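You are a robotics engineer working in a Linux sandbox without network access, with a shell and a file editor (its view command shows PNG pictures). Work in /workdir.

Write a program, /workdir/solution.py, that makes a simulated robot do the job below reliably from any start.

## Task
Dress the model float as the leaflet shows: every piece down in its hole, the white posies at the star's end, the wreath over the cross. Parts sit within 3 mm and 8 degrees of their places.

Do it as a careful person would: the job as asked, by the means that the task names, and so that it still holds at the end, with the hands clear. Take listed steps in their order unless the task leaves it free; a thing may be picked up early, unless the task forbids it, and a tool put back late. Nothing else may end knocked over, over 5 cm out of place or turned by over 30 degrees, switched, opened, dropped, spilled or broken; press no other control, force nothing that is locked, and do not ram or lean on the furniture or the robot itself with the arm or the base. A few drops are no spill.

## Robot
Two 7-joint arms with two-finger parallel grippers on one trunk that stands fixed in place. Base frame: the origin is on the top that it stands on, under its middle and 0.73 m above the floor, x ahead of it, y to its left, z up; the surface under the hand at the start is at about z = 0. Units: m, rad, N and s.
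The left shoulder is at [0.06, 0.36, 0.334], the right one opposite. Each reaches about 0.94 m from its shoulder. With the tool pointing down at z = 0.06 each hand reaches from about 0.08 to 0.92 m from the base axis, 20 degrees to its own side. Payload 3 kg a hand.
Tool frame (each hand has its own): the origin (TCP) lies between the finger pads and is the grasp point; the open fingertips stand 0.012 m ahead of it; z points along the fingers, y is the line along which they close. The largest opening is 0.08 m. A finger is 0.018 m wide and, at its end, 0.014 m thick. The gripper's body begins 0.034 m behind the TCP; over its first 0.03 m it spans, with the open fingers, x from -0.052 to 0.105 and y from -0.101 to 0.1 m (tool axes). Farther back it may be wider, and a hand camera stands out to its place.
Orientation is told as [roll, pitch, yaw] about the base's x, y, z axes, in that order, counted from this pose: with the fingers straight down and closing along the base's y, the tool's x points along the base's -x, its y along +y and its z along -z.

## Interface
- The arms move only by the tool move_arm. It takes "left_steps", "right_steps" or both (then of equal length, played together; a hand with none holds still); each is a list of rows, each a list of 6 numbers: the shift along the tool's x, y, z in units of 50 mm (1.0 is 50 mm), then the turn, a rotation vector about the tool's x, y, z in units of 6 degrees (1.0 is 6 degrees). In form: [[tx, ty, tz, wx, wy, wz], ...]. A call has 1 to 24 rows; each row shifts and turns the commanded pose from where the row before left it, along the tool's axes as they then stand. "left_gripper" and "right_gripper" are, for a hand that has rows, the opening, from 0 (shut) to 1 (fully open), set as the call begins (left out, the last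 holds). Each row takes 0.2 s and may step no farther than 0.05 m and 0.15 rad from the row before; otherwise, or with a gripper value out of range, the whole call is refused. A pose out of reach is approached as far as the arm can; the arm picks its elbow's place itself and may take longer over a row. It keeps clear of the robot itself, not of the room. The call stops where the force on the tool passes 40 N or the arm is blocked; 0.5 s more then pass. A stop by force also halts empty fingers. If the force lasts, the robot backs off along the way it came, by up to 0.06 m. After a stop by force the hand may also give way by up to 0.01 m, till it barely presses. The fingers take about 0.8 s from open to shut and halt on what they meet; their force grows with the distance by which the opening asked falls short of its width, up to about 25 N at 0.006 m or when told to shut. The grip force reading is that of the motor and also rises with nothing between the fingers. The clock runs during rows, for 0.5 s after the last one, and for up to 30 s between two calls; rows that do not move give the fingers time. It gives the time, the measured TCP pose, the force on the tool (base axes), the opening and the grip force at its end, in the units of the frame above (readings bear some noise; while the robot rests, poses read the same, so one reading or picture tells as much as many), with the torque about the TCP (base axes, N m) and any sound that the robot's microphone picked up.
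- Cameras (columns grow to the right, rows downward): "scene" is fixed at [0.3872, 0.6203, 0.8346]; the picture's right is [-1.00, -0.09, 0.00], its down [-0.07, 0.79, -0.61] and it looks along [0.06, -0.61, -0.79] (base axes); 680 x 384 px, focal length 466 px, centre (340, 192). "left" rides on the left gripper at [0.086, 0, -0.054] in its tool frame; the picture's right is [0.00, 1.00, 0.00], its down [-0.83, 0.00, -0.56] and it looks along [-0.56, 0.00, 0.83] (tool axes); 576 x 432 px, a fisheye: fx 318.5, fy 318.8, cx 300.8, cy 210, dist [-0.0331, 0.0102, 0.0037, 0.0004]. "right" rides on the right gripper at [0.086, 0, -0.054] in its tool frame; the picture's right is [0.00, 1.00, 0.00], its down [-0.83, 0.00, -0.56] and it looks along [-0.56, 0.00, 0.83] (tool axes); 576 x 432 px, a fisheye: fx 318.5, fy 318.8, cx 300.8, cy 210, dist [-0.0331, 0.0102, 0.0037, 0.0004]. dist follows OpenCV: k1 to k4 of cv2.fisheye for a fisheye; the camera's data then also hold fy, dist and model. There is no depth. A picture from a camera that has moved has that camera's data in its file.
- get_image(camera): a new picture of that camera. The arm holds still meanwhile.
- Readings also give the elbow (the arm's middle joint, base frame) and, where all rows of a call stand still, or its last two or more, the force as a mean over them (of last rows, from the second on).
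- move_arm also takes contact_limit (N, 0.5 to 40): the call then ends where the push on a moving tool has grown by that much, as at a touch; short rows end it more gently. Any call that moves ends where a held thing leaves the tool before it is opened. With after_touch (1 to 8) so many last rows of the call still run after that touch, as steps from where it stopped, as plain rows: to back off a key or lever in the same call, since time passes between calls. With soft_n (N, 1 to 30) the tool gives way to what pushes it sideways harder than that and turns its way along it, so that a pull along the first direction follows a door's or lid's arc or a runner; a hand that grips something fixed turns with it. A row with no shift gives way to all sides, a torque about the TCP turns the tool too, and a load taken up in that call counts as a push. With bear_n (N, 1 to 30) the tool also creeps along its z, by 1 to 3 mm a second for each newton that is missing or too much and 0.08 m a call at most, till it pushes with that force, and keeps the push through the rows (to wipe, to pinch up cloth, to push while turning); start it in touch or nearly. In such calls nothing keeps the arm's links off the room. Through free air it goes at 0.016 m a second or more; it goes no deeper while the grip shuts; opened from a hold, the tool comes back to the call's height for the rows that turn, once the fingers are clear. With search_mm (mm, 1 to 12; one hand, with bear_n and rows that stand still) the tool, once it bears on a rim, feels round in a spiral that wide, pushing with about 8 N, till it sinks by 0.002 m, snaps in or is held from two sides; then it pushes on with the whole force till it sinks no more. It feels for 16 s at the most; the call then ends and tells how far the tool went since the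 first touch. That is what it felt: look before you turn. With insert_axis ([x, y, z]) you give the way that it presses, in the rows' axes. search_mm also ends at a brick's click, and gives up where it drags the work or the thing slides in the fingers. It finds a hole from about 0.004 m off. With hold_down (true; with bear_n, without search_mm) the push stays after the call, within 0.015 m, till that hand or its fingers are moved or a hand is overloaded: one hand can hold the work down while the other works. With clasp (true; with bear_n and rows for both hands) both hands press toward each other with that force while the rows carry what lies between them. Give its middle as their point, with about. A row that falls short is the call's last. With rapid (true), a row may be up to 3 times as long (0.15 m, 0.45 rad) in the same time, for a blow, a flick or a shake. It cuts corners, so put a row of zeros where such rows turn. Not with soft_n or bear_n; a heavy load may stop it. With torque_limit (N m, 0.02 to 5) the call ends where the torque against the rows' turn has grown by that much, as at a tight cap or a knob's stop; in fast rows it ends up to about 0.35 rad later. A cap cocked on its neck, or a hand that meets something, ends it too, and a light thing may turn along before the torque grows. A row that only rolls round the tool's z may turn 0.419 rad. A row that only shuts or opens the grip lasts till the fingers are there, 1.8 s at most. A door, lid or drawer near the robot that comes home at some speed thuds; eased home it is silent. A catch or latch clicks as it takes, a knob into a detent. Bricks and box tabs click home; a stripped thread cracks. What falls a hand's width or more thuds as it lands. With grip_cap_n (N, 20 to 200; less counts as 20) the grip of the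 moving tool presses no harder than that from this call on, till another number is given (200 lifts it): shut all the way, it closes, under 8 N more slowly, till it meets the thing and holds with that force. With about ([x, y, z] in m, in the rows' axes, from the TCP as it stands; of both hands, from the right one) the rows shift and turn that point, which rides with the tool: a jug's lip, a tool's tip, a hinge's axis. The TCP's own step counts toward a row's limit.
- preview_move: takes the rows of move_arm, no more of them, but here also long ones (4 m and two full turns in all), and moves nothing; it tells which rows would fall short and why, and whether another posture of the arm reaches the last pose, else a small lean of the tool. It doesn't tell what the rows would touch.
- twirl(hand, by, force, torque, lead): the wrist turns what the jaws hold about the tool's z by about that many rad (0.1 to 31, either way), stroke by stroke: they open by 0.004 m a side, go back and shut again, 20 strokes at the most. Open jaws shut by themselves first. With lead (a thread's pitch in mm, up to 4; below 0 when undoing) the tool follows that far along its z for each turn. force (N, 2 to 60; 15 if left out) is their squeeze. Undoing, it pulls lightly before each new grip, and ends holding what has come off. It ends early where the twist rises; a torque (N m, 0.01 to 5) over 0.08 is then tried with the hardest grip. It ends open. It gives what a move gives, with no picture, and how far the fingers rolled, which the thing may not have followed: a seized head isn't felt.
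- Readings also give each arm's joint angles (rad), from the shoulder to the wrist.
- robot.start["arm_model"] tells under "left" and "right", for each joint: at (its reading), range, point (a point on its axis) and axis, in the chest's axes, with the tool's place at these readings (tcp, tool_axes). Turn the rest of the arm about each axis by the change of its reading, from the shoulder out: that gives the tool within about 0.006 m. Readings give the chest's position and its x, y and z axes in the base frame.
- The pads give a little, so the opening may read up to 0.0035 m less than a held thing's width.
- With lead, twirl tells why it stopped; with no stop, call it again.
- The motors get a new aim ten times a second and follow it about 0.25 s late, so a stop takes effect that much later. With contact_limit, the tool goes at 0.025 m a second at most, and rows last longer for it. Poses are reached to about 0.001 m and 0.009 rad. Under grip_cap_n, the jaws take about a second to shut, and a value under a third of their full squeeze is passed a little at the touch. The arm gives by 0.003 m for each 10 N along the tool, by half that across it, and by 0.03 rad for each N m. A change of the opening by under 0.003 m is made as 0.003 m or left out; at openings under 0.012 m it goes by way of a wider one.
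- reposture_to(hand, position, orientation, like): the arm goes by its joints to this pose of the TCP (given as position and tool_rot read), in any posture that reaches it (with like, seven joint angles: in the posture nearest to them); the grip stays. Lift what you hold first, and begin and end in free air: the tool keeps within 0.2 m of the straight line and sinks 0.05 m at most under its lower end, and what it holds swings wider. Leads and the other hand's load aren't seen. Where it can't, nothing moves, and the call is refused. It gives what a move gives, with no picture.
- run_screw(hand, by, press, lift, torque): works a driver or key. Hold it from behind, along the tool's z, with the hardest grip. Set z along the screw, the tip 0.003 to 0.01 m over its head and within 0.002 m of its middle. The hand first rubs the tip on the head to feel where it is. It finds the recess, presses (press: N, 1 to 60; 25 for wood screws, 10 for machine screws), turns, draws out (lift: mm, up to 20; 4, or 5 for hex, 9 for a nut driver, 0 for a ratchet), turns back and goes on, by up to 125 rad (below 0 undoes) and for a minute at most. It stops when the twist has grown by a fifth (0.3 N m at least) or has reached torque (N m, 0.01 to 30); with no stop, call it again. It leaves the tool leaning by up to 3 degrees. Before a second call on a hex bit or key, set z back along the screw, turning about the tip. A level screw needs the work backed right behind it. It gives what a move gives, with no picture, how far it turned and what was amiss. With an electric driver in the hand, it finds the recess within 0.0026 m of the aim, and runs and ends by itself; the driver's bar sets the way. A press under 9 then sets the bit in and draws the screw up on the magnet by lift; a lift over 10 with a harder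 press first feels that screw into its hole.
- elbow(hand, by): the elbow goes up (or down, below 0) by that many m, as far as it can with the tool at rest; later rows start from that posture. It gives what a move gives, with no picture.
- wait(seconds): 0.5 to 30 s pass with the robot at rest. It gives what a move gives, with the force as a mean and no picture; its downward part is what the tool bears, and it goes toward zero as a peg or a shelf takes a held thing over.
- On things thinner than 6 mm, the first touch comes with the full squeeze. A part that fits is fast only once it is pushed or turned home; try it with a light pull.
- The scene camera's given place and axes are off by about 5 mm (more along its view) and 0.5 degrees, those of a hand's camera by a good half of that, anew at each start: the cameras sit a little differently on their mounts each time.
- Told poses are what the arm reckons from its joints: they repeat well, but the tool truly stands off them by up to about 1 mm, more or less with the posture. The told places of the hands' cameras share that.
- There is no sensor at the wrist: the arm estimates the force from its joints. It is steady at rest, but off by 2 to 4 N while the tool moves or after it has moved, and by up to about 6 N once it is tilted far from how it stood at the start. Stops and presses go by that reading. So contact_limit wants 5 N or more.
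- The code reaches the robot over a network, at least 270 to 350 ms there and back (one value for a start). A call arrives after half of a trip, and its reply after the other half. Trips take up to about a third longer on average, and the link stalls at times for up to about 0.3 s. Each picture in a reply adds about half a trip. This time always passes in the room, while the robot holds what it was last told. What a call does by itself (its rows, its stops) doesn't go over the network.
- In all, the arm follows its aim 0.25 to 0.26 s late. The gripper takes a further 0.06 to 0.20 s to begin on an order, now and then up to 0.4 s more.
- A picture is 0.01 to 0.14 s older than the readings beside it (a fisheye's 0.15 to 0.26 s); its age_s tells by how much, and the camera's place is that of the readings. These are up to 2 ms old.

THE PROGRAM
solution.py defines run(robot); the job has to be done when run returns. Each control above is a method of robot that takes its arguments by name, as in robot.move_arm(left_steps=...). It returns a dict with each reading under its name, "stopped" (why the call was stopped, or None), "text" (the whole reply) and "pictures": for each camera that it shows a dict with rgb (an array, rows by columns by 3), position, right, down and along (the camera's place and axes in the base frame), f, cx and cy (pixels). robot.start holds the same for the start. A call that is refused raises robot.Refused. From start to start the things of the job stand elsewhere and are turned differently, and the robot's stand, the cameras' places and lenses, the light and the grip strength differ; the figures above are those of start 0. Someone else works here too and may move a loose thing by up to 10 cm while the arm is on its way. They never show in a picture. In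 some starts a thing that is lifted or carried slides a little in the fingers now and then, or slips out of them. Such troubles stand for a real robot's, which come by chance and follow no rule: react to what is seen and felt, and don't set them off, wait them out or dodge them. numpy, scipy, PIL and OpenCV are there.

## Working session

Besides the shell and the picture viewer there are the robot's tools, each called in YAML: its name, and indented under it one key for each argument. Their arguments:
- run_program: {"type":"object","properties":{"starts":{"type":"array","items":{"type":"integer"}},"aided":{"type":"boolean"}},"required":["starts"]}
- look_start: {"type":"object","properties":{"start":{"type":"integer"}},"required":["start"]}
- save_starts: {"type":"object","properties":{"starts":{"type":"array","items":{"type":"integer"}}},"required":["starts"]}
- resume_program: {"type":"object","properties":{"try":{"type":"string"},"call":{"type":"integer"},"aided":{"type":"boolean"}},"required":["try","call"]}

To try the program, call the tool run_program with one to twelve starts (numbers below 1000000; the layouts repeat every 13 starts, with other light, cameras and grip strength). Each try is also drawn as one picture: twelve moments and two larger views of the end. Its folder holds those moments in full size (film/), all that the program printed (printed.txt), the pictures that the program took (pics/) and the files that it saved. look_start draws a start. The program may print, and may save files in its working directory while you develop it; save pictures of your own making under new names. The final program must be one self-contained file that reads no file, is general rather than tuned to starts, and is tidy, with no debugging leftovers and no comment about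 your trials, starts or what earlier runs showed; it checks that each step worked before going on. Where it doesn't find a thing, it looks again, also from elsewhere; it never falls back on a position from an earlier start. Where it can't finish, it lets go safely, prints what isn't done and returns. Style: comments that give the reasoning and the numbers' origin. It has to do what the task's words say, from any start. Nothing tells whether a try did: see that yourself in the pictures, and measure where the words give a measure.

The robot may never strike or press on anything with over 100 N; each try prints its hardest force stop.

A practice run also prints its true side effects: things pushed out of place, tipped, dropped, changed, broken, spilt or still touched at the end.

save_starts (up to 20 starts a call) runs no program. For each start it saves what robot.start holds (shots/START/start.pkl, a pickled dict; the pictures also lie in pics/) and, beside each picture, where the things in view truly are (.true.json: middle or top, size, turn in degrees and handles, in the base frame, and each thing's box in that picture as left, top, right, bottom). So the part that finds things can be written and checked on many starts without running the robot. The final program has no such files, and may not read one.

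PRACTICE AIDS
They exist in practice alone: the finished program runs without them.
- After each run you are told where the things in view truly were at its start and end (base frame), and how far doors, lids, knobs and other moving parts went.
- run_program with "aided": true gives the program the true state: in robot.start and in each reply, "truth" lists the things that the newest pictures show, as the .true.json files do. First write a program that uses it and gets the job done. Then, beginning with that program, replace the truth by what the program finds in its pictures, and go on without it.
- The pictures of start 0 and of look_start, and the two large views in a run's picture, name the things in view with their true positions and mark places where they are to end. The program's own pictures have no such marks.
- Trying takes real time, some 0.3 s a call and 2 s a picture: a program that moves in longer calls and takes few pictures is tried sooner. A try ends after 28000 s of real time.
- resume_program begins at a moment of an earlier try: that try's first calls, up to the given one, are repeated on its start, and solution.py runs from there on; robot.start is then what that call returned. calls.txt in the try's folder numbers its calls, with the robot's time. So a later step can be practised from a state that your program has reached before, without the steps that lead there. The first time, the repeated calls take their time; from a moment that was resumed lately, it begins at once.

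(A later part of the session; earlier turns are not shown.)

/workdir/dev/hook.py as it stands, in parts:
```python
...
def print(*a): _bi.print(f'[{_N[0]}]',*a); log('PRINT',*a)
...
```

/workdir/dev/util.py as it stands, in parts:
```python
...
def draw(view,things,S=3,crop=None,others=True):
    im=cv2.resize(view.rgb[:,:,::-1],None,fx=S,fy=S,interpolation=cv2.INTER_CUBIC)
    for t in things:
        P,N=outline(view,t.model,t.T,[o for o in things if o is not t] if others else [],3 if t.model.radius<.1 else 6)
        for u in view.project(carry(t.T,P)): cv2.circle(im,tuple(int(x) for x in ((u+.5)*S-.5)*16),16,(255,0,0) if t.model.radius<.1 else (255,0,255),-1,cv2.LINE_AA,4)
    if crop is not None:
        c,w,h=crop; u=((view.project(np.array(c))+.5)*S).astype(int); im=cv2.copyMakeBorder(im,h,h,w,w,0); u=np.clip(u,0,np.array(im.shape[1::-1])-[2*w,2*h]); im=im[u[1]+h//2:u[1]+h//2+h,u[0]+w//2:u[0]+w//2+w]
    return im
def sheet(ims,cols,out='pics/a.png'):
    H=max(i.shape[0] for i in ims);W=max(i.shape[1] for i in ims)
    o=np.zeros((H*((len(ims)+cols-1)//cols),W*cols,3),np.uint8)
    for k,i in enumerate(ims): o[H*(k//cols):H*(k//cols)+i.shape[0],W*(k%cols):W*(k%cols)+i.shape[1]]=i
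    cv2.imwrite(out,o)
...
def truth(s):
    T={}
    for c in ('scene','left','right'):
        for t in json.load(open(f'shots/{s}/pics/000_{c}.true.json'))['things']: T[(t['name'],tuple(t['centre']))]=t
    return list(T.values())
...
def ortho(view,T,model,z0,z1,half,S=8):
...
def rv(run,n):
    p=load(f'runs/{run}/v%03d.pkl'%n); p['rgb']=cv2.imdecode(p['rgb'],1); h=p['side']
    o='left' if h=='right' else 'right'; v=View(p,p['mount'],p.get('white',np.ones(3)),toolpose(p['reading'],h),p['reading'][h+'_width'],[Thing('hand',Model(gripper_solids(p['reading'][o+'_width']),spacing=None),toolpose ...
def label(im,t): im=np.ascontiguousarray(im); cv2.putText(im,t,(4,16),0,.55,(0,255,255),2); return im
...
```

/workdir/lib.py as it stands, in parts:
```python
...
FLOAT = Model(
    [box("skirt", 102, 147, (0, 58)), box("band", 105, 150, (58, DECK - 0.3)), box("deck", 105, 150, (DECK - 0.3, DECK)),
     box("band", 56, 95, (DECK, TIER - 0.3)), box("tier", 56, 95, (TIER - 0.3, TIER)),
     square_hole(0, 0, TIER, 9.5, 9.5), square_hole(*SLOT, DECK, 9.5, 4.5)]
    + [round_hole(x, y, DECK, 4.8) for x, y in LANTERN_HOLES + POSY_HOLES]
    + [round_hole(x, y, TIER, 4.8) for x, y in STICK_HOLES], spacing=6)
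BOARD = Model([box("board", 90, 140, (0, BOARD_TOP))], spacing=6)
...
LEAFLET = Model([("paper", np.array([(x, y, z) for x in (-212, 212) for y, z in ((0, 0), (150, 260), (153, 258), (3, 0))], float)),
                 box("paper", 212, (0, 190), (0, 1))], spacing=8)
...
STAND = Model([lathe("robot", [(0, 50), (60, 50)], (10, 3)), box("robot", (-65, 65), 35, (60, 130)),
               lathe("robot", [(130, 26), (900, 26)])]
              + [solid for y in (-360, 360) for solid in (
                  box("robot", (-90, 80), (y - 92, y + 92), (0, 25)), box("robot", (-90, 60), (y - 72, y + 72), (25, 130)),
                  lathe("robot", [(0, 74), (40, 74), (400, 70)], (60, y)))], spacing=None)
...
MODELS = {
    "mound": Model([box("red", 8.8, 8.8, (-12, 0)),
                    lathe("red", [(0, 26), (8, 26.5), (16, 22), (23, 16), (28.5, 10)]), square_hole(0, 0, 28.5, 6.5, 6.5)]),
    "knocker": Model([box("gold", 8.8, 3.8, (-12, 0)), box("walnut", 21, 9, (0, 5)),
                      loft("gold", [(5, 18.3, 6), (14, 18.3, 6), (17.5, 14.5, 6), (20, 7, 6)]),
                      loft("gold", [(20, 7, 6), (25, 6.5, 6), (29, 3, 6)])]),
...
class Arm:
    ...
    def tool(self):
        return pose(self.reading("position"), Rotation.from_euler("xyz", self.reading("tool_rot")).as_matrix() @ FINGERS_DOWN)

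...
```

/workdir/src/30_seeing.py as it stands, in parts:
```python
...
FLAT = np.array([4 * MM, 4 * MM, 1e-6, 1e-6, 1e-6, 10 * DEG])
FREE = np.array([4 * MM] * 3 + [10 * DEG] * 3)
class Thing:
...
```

```bash
cd /workdir; cut -c1-170 runs/010_start7/log.txt | sed -n '1,200p'
```

```text
> survey
    [1] t4 r move n17 [ 399.6 -519.9  379.6] q [-0.1 -0.6 -0.3  2.5 -0.2  1.2 -0.3] F [0. 1. 1.] w80.1   
    [2] t8 l move n14 grip=1.0 [310.7 299.9 300. ] q [ 0.1 -0.6  0.   2.7  0.1  1.5  0.1] F [ 1. -1. -2.] w80.1   
    [3] look left v001
    [4] t12 l move n12 grip=1.0 [478.5  48.5 297.2] q [0.2 0.1 0.2 2.1 0.6 1.2 1. ] F [-0. -0. -1.] w80.1   
    [5] look left v002
    [6] t18 l move n22 grip=1.0 [458.5 -29.6 297.6] q [ 0.5  0.5  0.4  1.5 -0.1  1.8  0.1] F [-1. -0.  0.] w80.1   
    [7] look left v003
    [8] t22 l move n14 grip=1.0 [409.   36.4 300. ] q [ 0.4 -0.1  0.5  2.3 -0.4  1.1 -1.1] F [ 2.  1. -2.] w80.1   
    [9] look left v004
    [10] t26 l move n12 grip=1.0 [150.9 114.7 294.8] q [ 0.6 -0.5  0.7  2.6  0.1  1.6 -0.5] F [ 1. -1.  0.] w80.1   
    [11] look left v005
    [12] t30 l move n8 grip=1.0 [228.6 170.8 297.4] q [ 0.3 -0.5  0.5  2.6  0.2  1.6 -0.2] F [-2. -1.  0.] w80.1   
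    [13] look left v006
    [14] t35 l move n18 [399.6 520.2 379.9] q [-0.3 -0.6 -0.1  2.5 -0.1  1.2 -0.4] F [ 2. -1. -1.] w80.1   
    [15] t39 r move n16 grip=1.0 [ 688.5 -270.1  296.3] q [ 0.3  0.7 -0.   1.2 -0.3  1.8 -0.5] F [ 0. -1. -0.] w80.1   
    [16] look right v007
    [17] t44 r move n14 grip=1.0 [ 696.4 -148.8  300.5] q [ 0.3  0.7 -0.   1.1  0.2  1.7  0.5] F [-2.  0.  1.] w80.1   
    [18] look right v008
    [19] t47 r move n10 grip=1.0 [ 579.  -408.9  297.2] q [-0.   0.3 -0.2  1.8  0.3  1.6  0.5] F [-1.  0. -0.] w80.1   
    [20] look right v009
    [21] t52 r move n16 grip=1.0 [435.5  -9.3 299.8] q [ 0.4 -0.1  0.2  2.3  0.6  1.   1.3] F [-2. -1. -1.] w80.1   
    [22] look right v010
    [23] t58 r move n20 grip=1.0 [459.5  29.7 297.5] q [ 0.6  0.5  0.3  1.5 -0.1  1.8  0.1] F [-1.  0.  0.] w80.1   
    [24] look right v011
    [25] t62 r move n14 grip=1.0 [446.6 -26.  297. ] q [ 0.5 -0.   0.3  2.2 -0.3  1.1 -1. ] F [ 2. -0. -0.] w80.1   
    [26] look right v012
      fit take_stock board n682 s0.67 w0.58 d[ 0.6 -0.3 -0. ] r[ 0.   0.  -0.1] 
      fit take_stock board n556 s0.73 w0.70 d[-2.8  2.4  0. ] r[ 0.   0.  -2.1] 
> tune right 
    [27] t85 r move n24 grip=1.0 [412.7  45.5 205.1] q [0.5 0.2 0.3 2.2 0.  0.8 1.3] F [ 1. -2.  1.] w80.1   
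    [28] t86 r move n4 grip=1.0 [410.2  51.2 195. ] q [0.6 0.2 0.3 2.2 0.1 0.7 1.6] F [ 0. -0.  1.] w80.1   
    [29] look right v013
    [30] t92 r move n18 grip=1.0 [424.7  51.6 194.6] q [ 0.4  0.4  0.4  1.9 -0.1  1.2  0.1] F [0. 1. 1.] w80.1   
    [31] look right v014
    [32] t97 r move n18 grip=1.0 [425.1  36.4 194.7] q [ 0.3  0.2  0.6  2.2 -0.3  0.8 -1.3] F [-0. -0. -0.] w80.1   
    [33] look right v015
      fit confirm float n479 s0.87 w0.86 d[-0.  0.  0.] r[0. 0. 0.] true-err [-1.6  1.1  0. ]
      fit confirm board n36 s0.92 w0.92 d[ 0.1  0.3 -0. ] r[ 0.  -0.  -0.2] 
      fit confirm board n41 s0.92 w0.92 d[-1.3  3.4 -0. ] r[ 0.  0. -0.] 
      fit confirm float n416 s0.85 w0.83 d[ 0.  0. -0.] r[ 0.   0.  -0.1] true-err [-1.5  1.2  0. ]
      fit confirm board n64 s0.84 w0.80 d[-0.3  0.2 -0. ] r[-0.   0.  -0.2] 
      fit confirm board n32 s0.89 w0.89 d[ 1.6 -1.4  0. ] r[-0.   0.  -0.2] 
      fit confirm float n517 s0.82 w0.78 d[-0.  -0.2 -0. ] r[-0.   0.   0.1] true-err [-1.6  1.   0. ]
      fit confirm board n35 s0.91 w0.93 d[ 1.8 -1.7  0. ] r[-0.   0.  -0.2] 
  mount [-0.2  4.3 -7. ] [ 0.12 -0.09  0.09]
> tune left 
    [34] t104 r move n22 [ 400.4 -519.   379. ] q [-0.4 -0.6 -0.   2.5 -0.   1.2 -0.4] F [-1. -0.  0.] w80.1   
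    [35] t110 l move n24 grip=1.0 [438.4  70.5 204. ] q [ 0.4 -0.   0.3  2.5 -0.1  0.7 -1.5] F [1. 0. 0.] w80.1   
    [36] t112 l move n2 grip=1.0 [425.9  51.  195. ] q [ 0.4  0.   0.3  2.5 -0.2  0.7 -1.5] F [ 2.  1. -0.] w80.1   
    [37] look left v016
    [38] t117 l move n18 grip=1.0 [425.8  36.6 195.2] q [ 0.5  0.2  0.2  2.2 -0.1  1.1 -0. ] F [2. 2. 0.] w80.1   
    [39] look left v017
    [40] t122 l move n18 grip=1.0 [411.5  36.2 195.4] q [0.5 0.  0.2 2.5 0.1 0.7 1.4] F [ 2.  0. -0.] w80.1   
    [41] look left v018
      fit confirm float n391 s0.89 w0.87 d[0.3 0.2 0. ] r[-0.   0.   0.1] true-err [-1.9  0.4  0. ]
      fit confirm board n58 s0.86 w0.80 d[1.7 0.  0. ] r[-0.   0.   0.4] 
      fit confirm board n43 s0.84 w0.81 d[ 1.9 -3.9 -0. ] r[-0.  -0.   0.1] 
      fit confirm float n469 s0.91 w0.90 d[-0.1 -0.4  0. ] r[ 0.   0.  -0.1] true-err [-2.1 -0.   0. ]
      fit confirm board n40 s0.92 w0.90 d[-1.2 -0.6 -0. ] r[ 0.  -0.  -0.1] 
      fit confirm board n31 s0.45 w0.42 d[-0.6 -0.3  0. ] r[-0.   0.   0.3] 
      fit confirm float n401 s0.88 w0.85 d[-0.2  0.3 -0. ] r[0. 0. 0.] true-err [-2.3  0.3  0. ]
      fit confirm board n52 s0.89 w0.91 d[-1.2  0.2 -0. ] r[0. 0. 0.] 
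      fit confirm board n21 s0.96 w0.97 d[-1.7  1.2  0. ] r[ 0.   0.  -0.1] 
  mount [ 1.8 -1.1  0.7] [0.13 0.09 0.02]
  scene float [418.  43.] 131.9 boards 2 seated 0 missing {} odd ['white posy[ 731. -215.   12.]'] cpu 23
  chose <knocker [617. -81.  28.] right head23 m9.0 tilt0 op19> 1.6s
> take <knocker [617. -81.  28.] right head23 m9.0 tilt0 op19> 
    [42] t132 l move n22 [399.7 519.9 379.5] q [ 0.1 -0.6 -0.4  2.5 -0.3  1.2 -0.2] F [ 4.  1. -2.] w80.1   
    [43] t133 l repo n0 [400.3 519.7 380. ] q [-0.4 -0.6 -0.1  2.5 -0.   1.2 -0.4] F [ 0.  0. -1.] w80.1   
    [44] t139 r move n24 grip=1.0 [ 631.3 -190.7  205.9] q [ 0.1  0.3  0.2  2.1 -0.3  0.8 -1.5] F [ 0. -0.  0.] w80.1   
    [45] t141 r move n6 grip=1.0 [624.8 -85.9 142.5] q [ 0.2  0.5  0.3  2.  -0.4  0.7 -1.6] F [ 0. -1. -0.] w80.1   
    [46] look right v019
      fit confirm float n86 s0.47 w0.50 d[ 0.8 -1.5 -0. ] r[ 0.   0.  -0.4] true-err [-1.5 -1.2  0. ]
      fit confirm board n76 s0.80 w0.81 d[1.2 0.7 0. ] r[-0.   0.  -0.2] 
      fit measure pink posy n104 s0.33 w0.39 d[ 1.1 -0.   0. ] r[-0.   0.  -0.9] true-err [-0.4  1.7 -0.8]
      fit measure taper n40 s0.87 w0.88 d[-1.3 -1.7  0. ] r[-0.  -0.  -1.4] true-err [-3.2  1.1 -1.3]
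      fit measure taper n44 s0.84 w0.84 d[ 0.  -0.6 -0. ] r[0.  0.  1.4] true-err [-1.5  1.3 -1.3]
      fit measure knocker n125 s0.74 w0.70 d[ 0.  -0.1 -0. ] r[-0.   0.   0.2] true-err [-1.5  1.8 -0.5]
  chose <knocker [619. -80.  28.] right head23 m9.0 tilt0 op19> 0.9s
    [47] t146 r move n6 grip=0.24 [618.9 -79.5  97.4] q [ 0.1  0.6  0.4  1.9 -0.3  0.7 -1.7] F [-0. -2.  0.] w18.6   
    [48] look right v020
      fit confirm float n47 s0.80 w0.78 d[-1.6  3.8  0. ] r[-0.  -0.   0.1] true-err [-3.1  2.6  0. ]
      fit confirm board n67 s0.74 w0.70 d[ 0.3 -0.  -0. ] r[-0.  0.  0.] 
      fit measure pink posy n173 s0.31 w0.26 d[ 0.7 -0.   0. ] r[ 0.   0.  -1.2] true-err [-0.5  1.6 -0.8]
      fit measure taper n53 s0.76 w0.78 d[-1.6 -0.6  0. ] r[ 0.  -0.   0.5] true-err [-4.5  0.4 -1.3]
      fit measure taper n62 s0.70 w0.73 d[-1.4 -0.   0. ] r[-0. -0. -0.] true-err [-2.6  1.3 -1.3]
      fit measure knocker n150 s0.72 w0.73 d[-0.4  0.2  0. ] r[ 0. -0.  0.] true-err [-1.5  2.  -0.5]
    [49] t150 r move n4 cont=6 [619.1 -80.2  43.2] q [ 0.1  0.7  0.3  1.9 -0.4  0.6 -1.7] F [-1. -1.  1.] w18.6   
    [50] t151 r move n1 grip=0.0 [619.2 -80.4  43.3] q [ 0.1  0.7  0.3  1.9 -0.4  0.6 -1.7] F [-1. -1.  1.] w11.4   
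    [51] t153 r move n5 [619.4 -79.6  73. ] q [ 0.1  0.6  0.3  1.9 -0.3  0.7 -1.7] F [ 0. -1. -3.] w11.4   
    [52] look right v021
      fit find_load knocker n101 s0.71 w0.71 d[ 0.1  0.8 -0.1] r[ 1.5  0.4 -0.4] true-err [-1.1  1.8  0.1]
      load knocker [-1.3 -0.8 23.4] [ 0.01  0.02 -1.  ] s0.71
> seat right knocker@[   0. -127.] 
    [53] t158 r move n12 [518.7 123.6 193. ] q [ 0.5  0.6  0.4  1.7 -0.4  1.  -1.2] F [ 0. -0.  0.] w11.4   
    [54] look right v022
      fit find_load knocker n101 s0.75 w0.77 d[-0.1  0.7  1.2] r[ 1.   0.2 -0.4] true-err [-1.3  2.2 -0.5]
      load knocker [-1.1 -0.5 22. ] [ 0.01  0.01 -1.  ] s0.75
      fit confirm float n350 s0.77 w0.77 d[ 1.4 -1.5  0. ] r[0.  0.  0.1] true-err [-1.7  1.2  0. ]
      fit confirm board n9 s0.84 w0.90 d[0.2 0.2 0. ] r[-0.   0.  -0.9] 
    [55] t161 r move n6 [514.6 128.8 146.8] q [ 0.4  0.6  0.4  1.7 -0.4  0.9 -1.3] F [-1. -0.  1.] w11.4   
    [56] look right v023
      fit find_load knocker n98 s0.72 w0.73 d[-0.3  0.6  0.4] r[ 1.3  0.7 -0.3] true-err [-1.1  1.7  0.4]
      load knocker [-1.5 -0.3 22.9] [ 0.02  0.01 -1.  ] s0.72
      fit confirm float n280 s0.73 w0.70 d[-0.3 -0.1  0. ] r[-0.  0.  0.] true-err [-2.   1.1  0. ]
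      fit confirm board n16 s0.91 w0.91 d[-1.4  1.8  0. ] r[-0.   0.  -0.9] 
    [57] t164 r move n3 cont=6 [512.9 127.3 118.8] q [ 0.4  0.7  0.4  1.7 -0.4  0.8 -1.3] F [-0. -1.  1.] w11.4   
    [58] look right v024
      fit find_load knocker n102 s0.50 w0.51 d[ 0.3  0.5 -0. ] r[ 0.7  0.3 -0.8] true-err [-1.2  2.1 -0. ]
      load knocker [-0.9 -0.6 23.3] [ 0.01  0.01 -1.  ] s0.50
      fit confirm float n228 s0.71 w0.68 d[ 0.4 -0.2 -0. ] r[-0.  0. -0.] true-err [-1.6  0.9  0. ]
    [59] t168 r move n6 cont=6 [513.6 128.1 103.5] q [ 0.5  0.7  0.4  1.7 -0.4  0.8 -1.3] F [ 0. -2.  5.] w11.4   
    [60] look right v025
      fit find_load knocker n99 s0.55 w0.59 d[-0.4  1.  -0.5] r[ 1.2  0.2 -0.4] true-err [-2.2  2.4 -0.8]
      load knocker [-1.7 -0.5 23.8] [ 0.01  0.01 -1.  ] s0.55
    [61] t171 r move n1 grip=0.24 [513.4 127.2 101.2] q [ 0.5  0.7  0.4  1.7 -0.4  0.8 -1.3] F [ 1. -1.  1.] w19.5   
    [62] t172 r move n4 [513.5 127.1 151.4] q [ 0.4  0.6  0.5  1.7 -0.3  0.9 -1.3] F [-0. -1. -1.] w19.5   
    [63] look right v026
      fit seat knocker n156 s0.51 w0.54 d[ 0.2  0.5 -0. ] r[0.  0.  0.8] true-err [-1.6  1.9 -0.5]
  chose <mound [167. 104.  28.] right head14 m4.5 tilt10 op60> 1.2s
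> take <mound [167. 104.  28.] right head14 m4.5 tilt10 op60> 
    [64] t179 r move n18 grip=1.0 [175.9 107.9 141.7] q [ 0.5  0.2  0.8  2.5 -0.6  0.5 -1.8] F [1. 0. 0.] w80.1   
    [65] look right v027
      fit confirm float n105 s0.47 w0.42 d[ 0.2  1.1 -0. ] r[-0.  -0.   0.7] true-err [-1.3  2.   0. ]
      fit confirm board n99 s0.85 w0.79 d[ 0.8  1.3 -0. ] r[-0.  -0.  -0.3] 
      fit measure lantern n157 s0.53 w0.54 d[0.2 0.7 0. ] r[-0.  -0.  -1.4] 
      fit measure lantern n144 s0.40 w0.33 d[1.  0.7 0. ] r[-0.   0.  -0.1] 
      fit measure candlestick n61 s0.68 w0.65 d[-1.1  0.4 -0. ] r[ 0.  -0.   2.1] true-err [-1.   1.3  0. ]
      fit measure taper n31 s0.83 w0.72 d[ 0.  -0.2  0. ] r[-0.   0.   0.4] 
      fit measure mound n120 s0.56 w0.54 d[-0.4  0.3  0. ] r[ 0.  -0.   0.2] 
  chose <mound [167. 106.  28.] right head14 m4.5 tilt10 op60> 1.1s
    [66] t185 r move n12 grip=0.75 [162.9 104.4  88.1] q [ 0.7  0.3  0.6  2.5 -0.9  0.4 -1.5] F [ 2. -1.  2.] w60.0   
    [67] look right v028
      fit confirm float n71 s0.41 w0.43 d[0.7 1.2 0. ] r[ 0.  -0.  -0.5] true-err [-0.6  3.2  0. ]
      fit confirm board n100 s0.85 w0.84 d[-0.1 -0.2 -0. ] r[ 0.  -0.  -0.1] 
      fit measure lantern n211 s0.52 w0.52 d[ 0.6 -0.1 -0. ] r[-0.   0.   1.1] 
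      fit measure lantern n200 s0.27 w0.23 d[1.5 0.  0. ] r[ 0.  0. -1.] 
      fit measure taper n51 s0.90 w0.89 d[ 0.3 -0.   0. ] r[-0.   0.  -1.3] 
      fit measure mound n159 s0.48 w0.49 d[ 0.1 -0.2  0. ] r[-0. -0. -1.] 
    [68] t189 r move n4 cont=6 [167.3 106.2  34.8] q [ 0.8  0.5  0.5  2.4 -1.1  0.4 -1.3] F [-1. -1.  1.] w60.0   
    [69] t190 r move n1 grip=0.0 [167.3 106.1  34.9] q [ 0.8  0.5  0.5  2.4 -1.1  0.4 -1.3] F [-1. -1.  1.] w53.1   
    [70] t192 r move n5 [166.8 105.4  65.3] q [ 0.7  0.4  0.6  2.4 -1.   0.4 -1.4] F [ 1. -1. -1.] w53.1   
    [71] look right v029
      fit find_load mound n207 s0.39 w0.36 d[2.5 2.7 5.9] r[-3.4  4.9 -1.3] 
      load mound [ 0.2 -1.4  9.2] [ 0.27 -0.01 -0.96] s0.39
```

```bash
cd /workdir && cat >> dev/util.py <<'EOF'
ALL={**MODELS,'float':FLOAT,'board':BOARD,'leaflet':LEAFLET,'stand':STAND}
def things_of(v): return [Thing(k,ALL[k],T,FLAT if f else FREE) for k,T,f in v.p['things']]
def over(run,n,S=2,nxt=True):
    v=rv(run,n); src=v
    if nxt:
        try: src=rv(run,n+1)
        except Exception: pass
    th=[t for t in things_of(src) if t.kind not in('stand',)]
    if v.p['load']: k,T,G=(src.p['load'] if src.p['load'] and src.side==v.side else v.p['load']); th.append(Thing(k,MODELS[k],v.tool@T))
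    return label(draw(v,th,S),str(n))
EOF
cat > dev/ov.py <<'EOF'
from dev.util import *
import sys
run=sys.argv[1]; ns=[int(a) for a in sys.argv[2:]]
S=1.5 if len(ns)<=4 else 1
sheet([over(run,n,S) for n in ns],2 if len(ns)<=4 else 3)
EOF
export OMP_NUM_THREADS=1; python -m dev.ov 010_start7 20 24 28 29
```

```text
(no output)
```

View /workdir/pics/a.png

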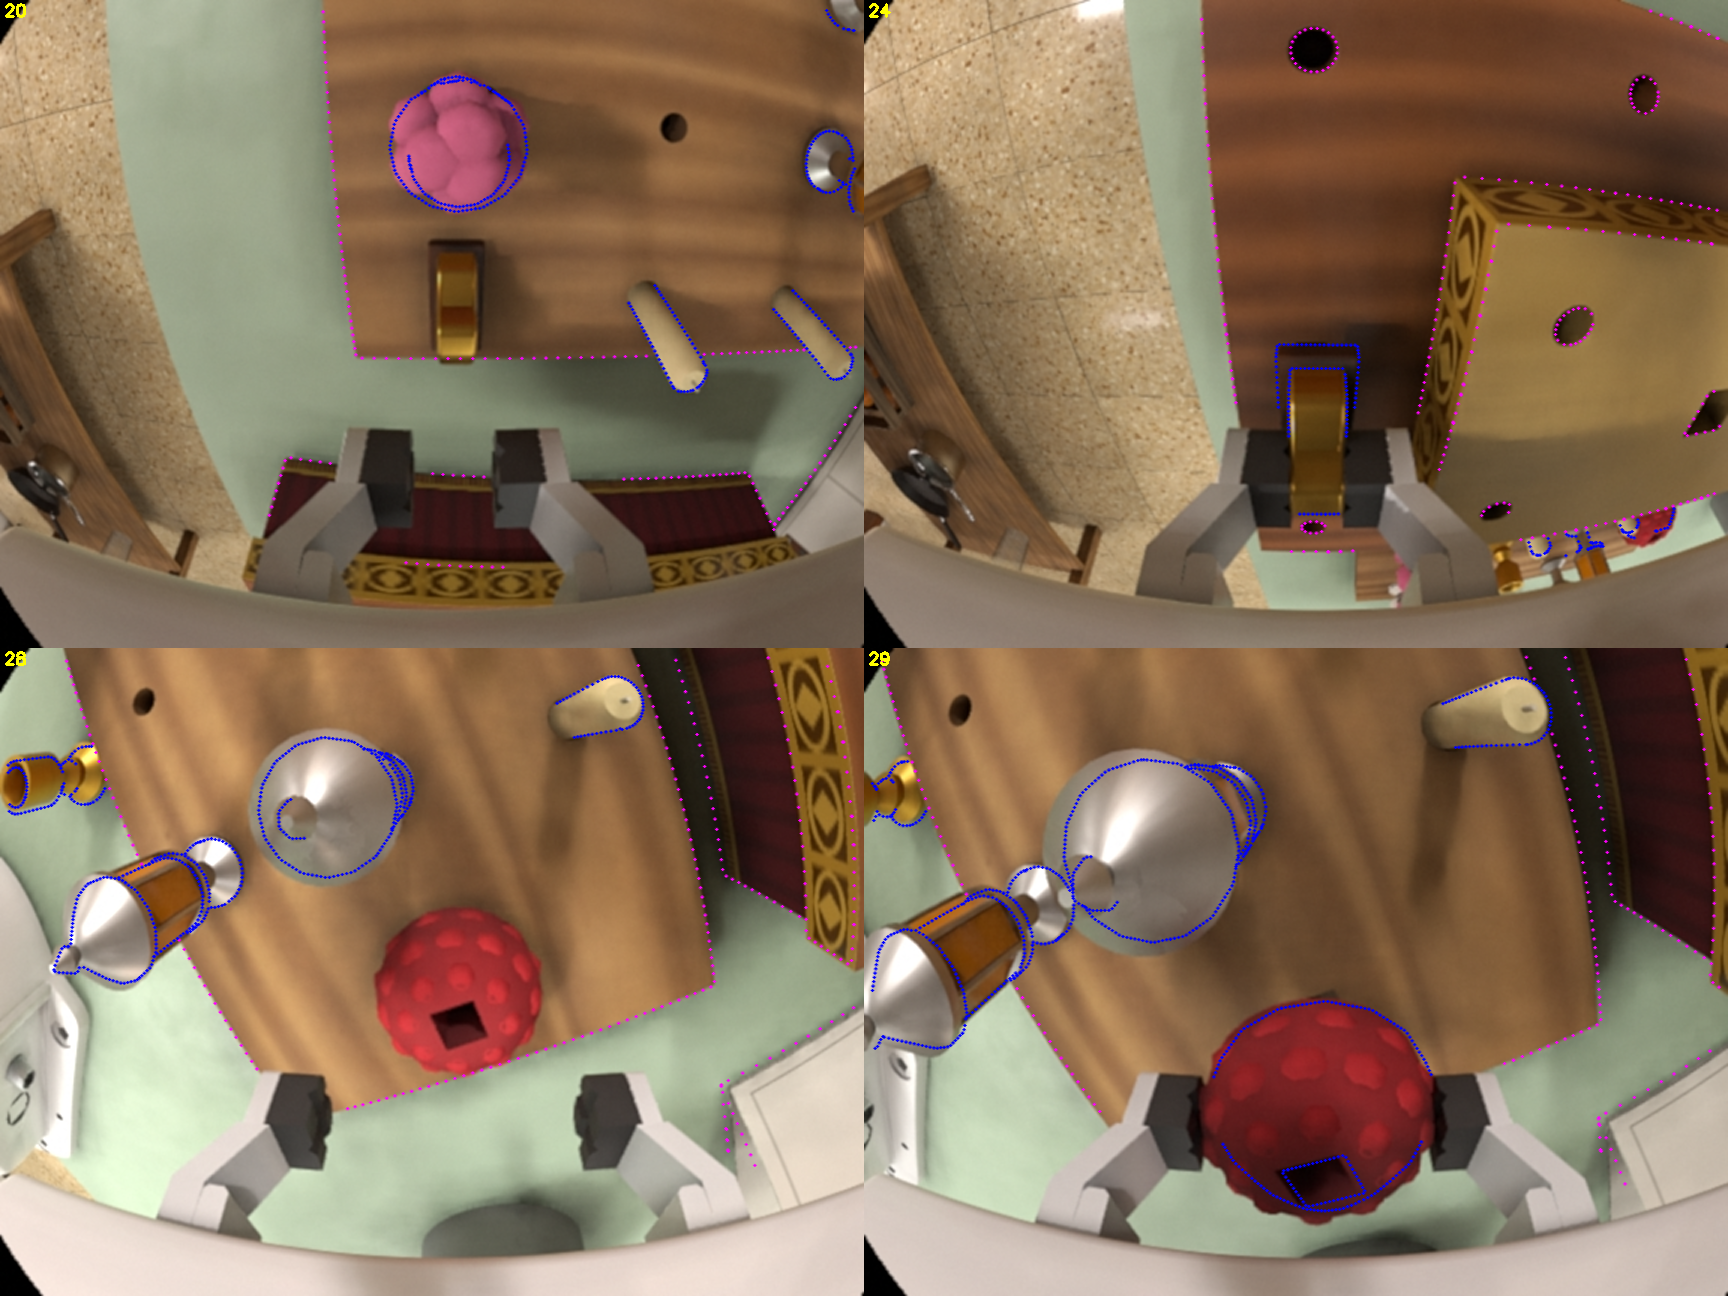

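```bash
cd /workdir && export OMP_NUM_THREADS=1 && python - <<'EOF'
from dev.util import *
seen={}
for s in range(13):
    for t in truth(s):
        if t.get('tilt',0)<1: seen.setdefault(t['name'],(t['size'],t['centre'][2]))
for k,v in seen.items(): print(k,v)
run='010_start7'
v=rv(run,28); th=things_of(v)
m=[t for t in th if t.kind=='mound'][0]; L=sorted([t for t in th if t.kind=='lantern'],key=lambda t:np.linalg.norm(t.centre-m.centre))
ims=[]
for n in (5,27,28,6):
    v=rv(run,n); v.mount=rv(run,30-1 if v.side=='right' else 18).mount
    ims.append(label(ortho(v,m.T,m.model,-30,50,36,6),str(n)))
for n,l in ((27,1),(28,1),(29,1),(27,0)):
    v=rv(run,n); ims.append(label(ortho(v,L[l].T,L[l].model,-20,100,36,6),str(n)))
a=np.hstack(ims[:4]); b=np.hstack(ims[4:]); cv2.imwrite('pics/a.png',np.vstack([a,b]))
EOF
```

```text
model float ([0.21, 0.3, 0.108], 0.054)
white posy ([0.03, 0.03, 0.072], 0.044)
brass knocker ([0.042, 0.018, 0.041], 0.029)
gilt candlestick ([0.024, 0.024, 0.052], 0.034)
little taper ([0.012, 0.012, 0.061], 0.037)
little lantern ([0.026, 0.026, 0.091], 0.054)
wooden cross ([0.108, 0.014, 0.14], 0.076)
yellow wreath ([0.04, 0.04, 0.014], 0.027)
pink posy ([0.03, 0.03, 0.072], 0.044)
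```

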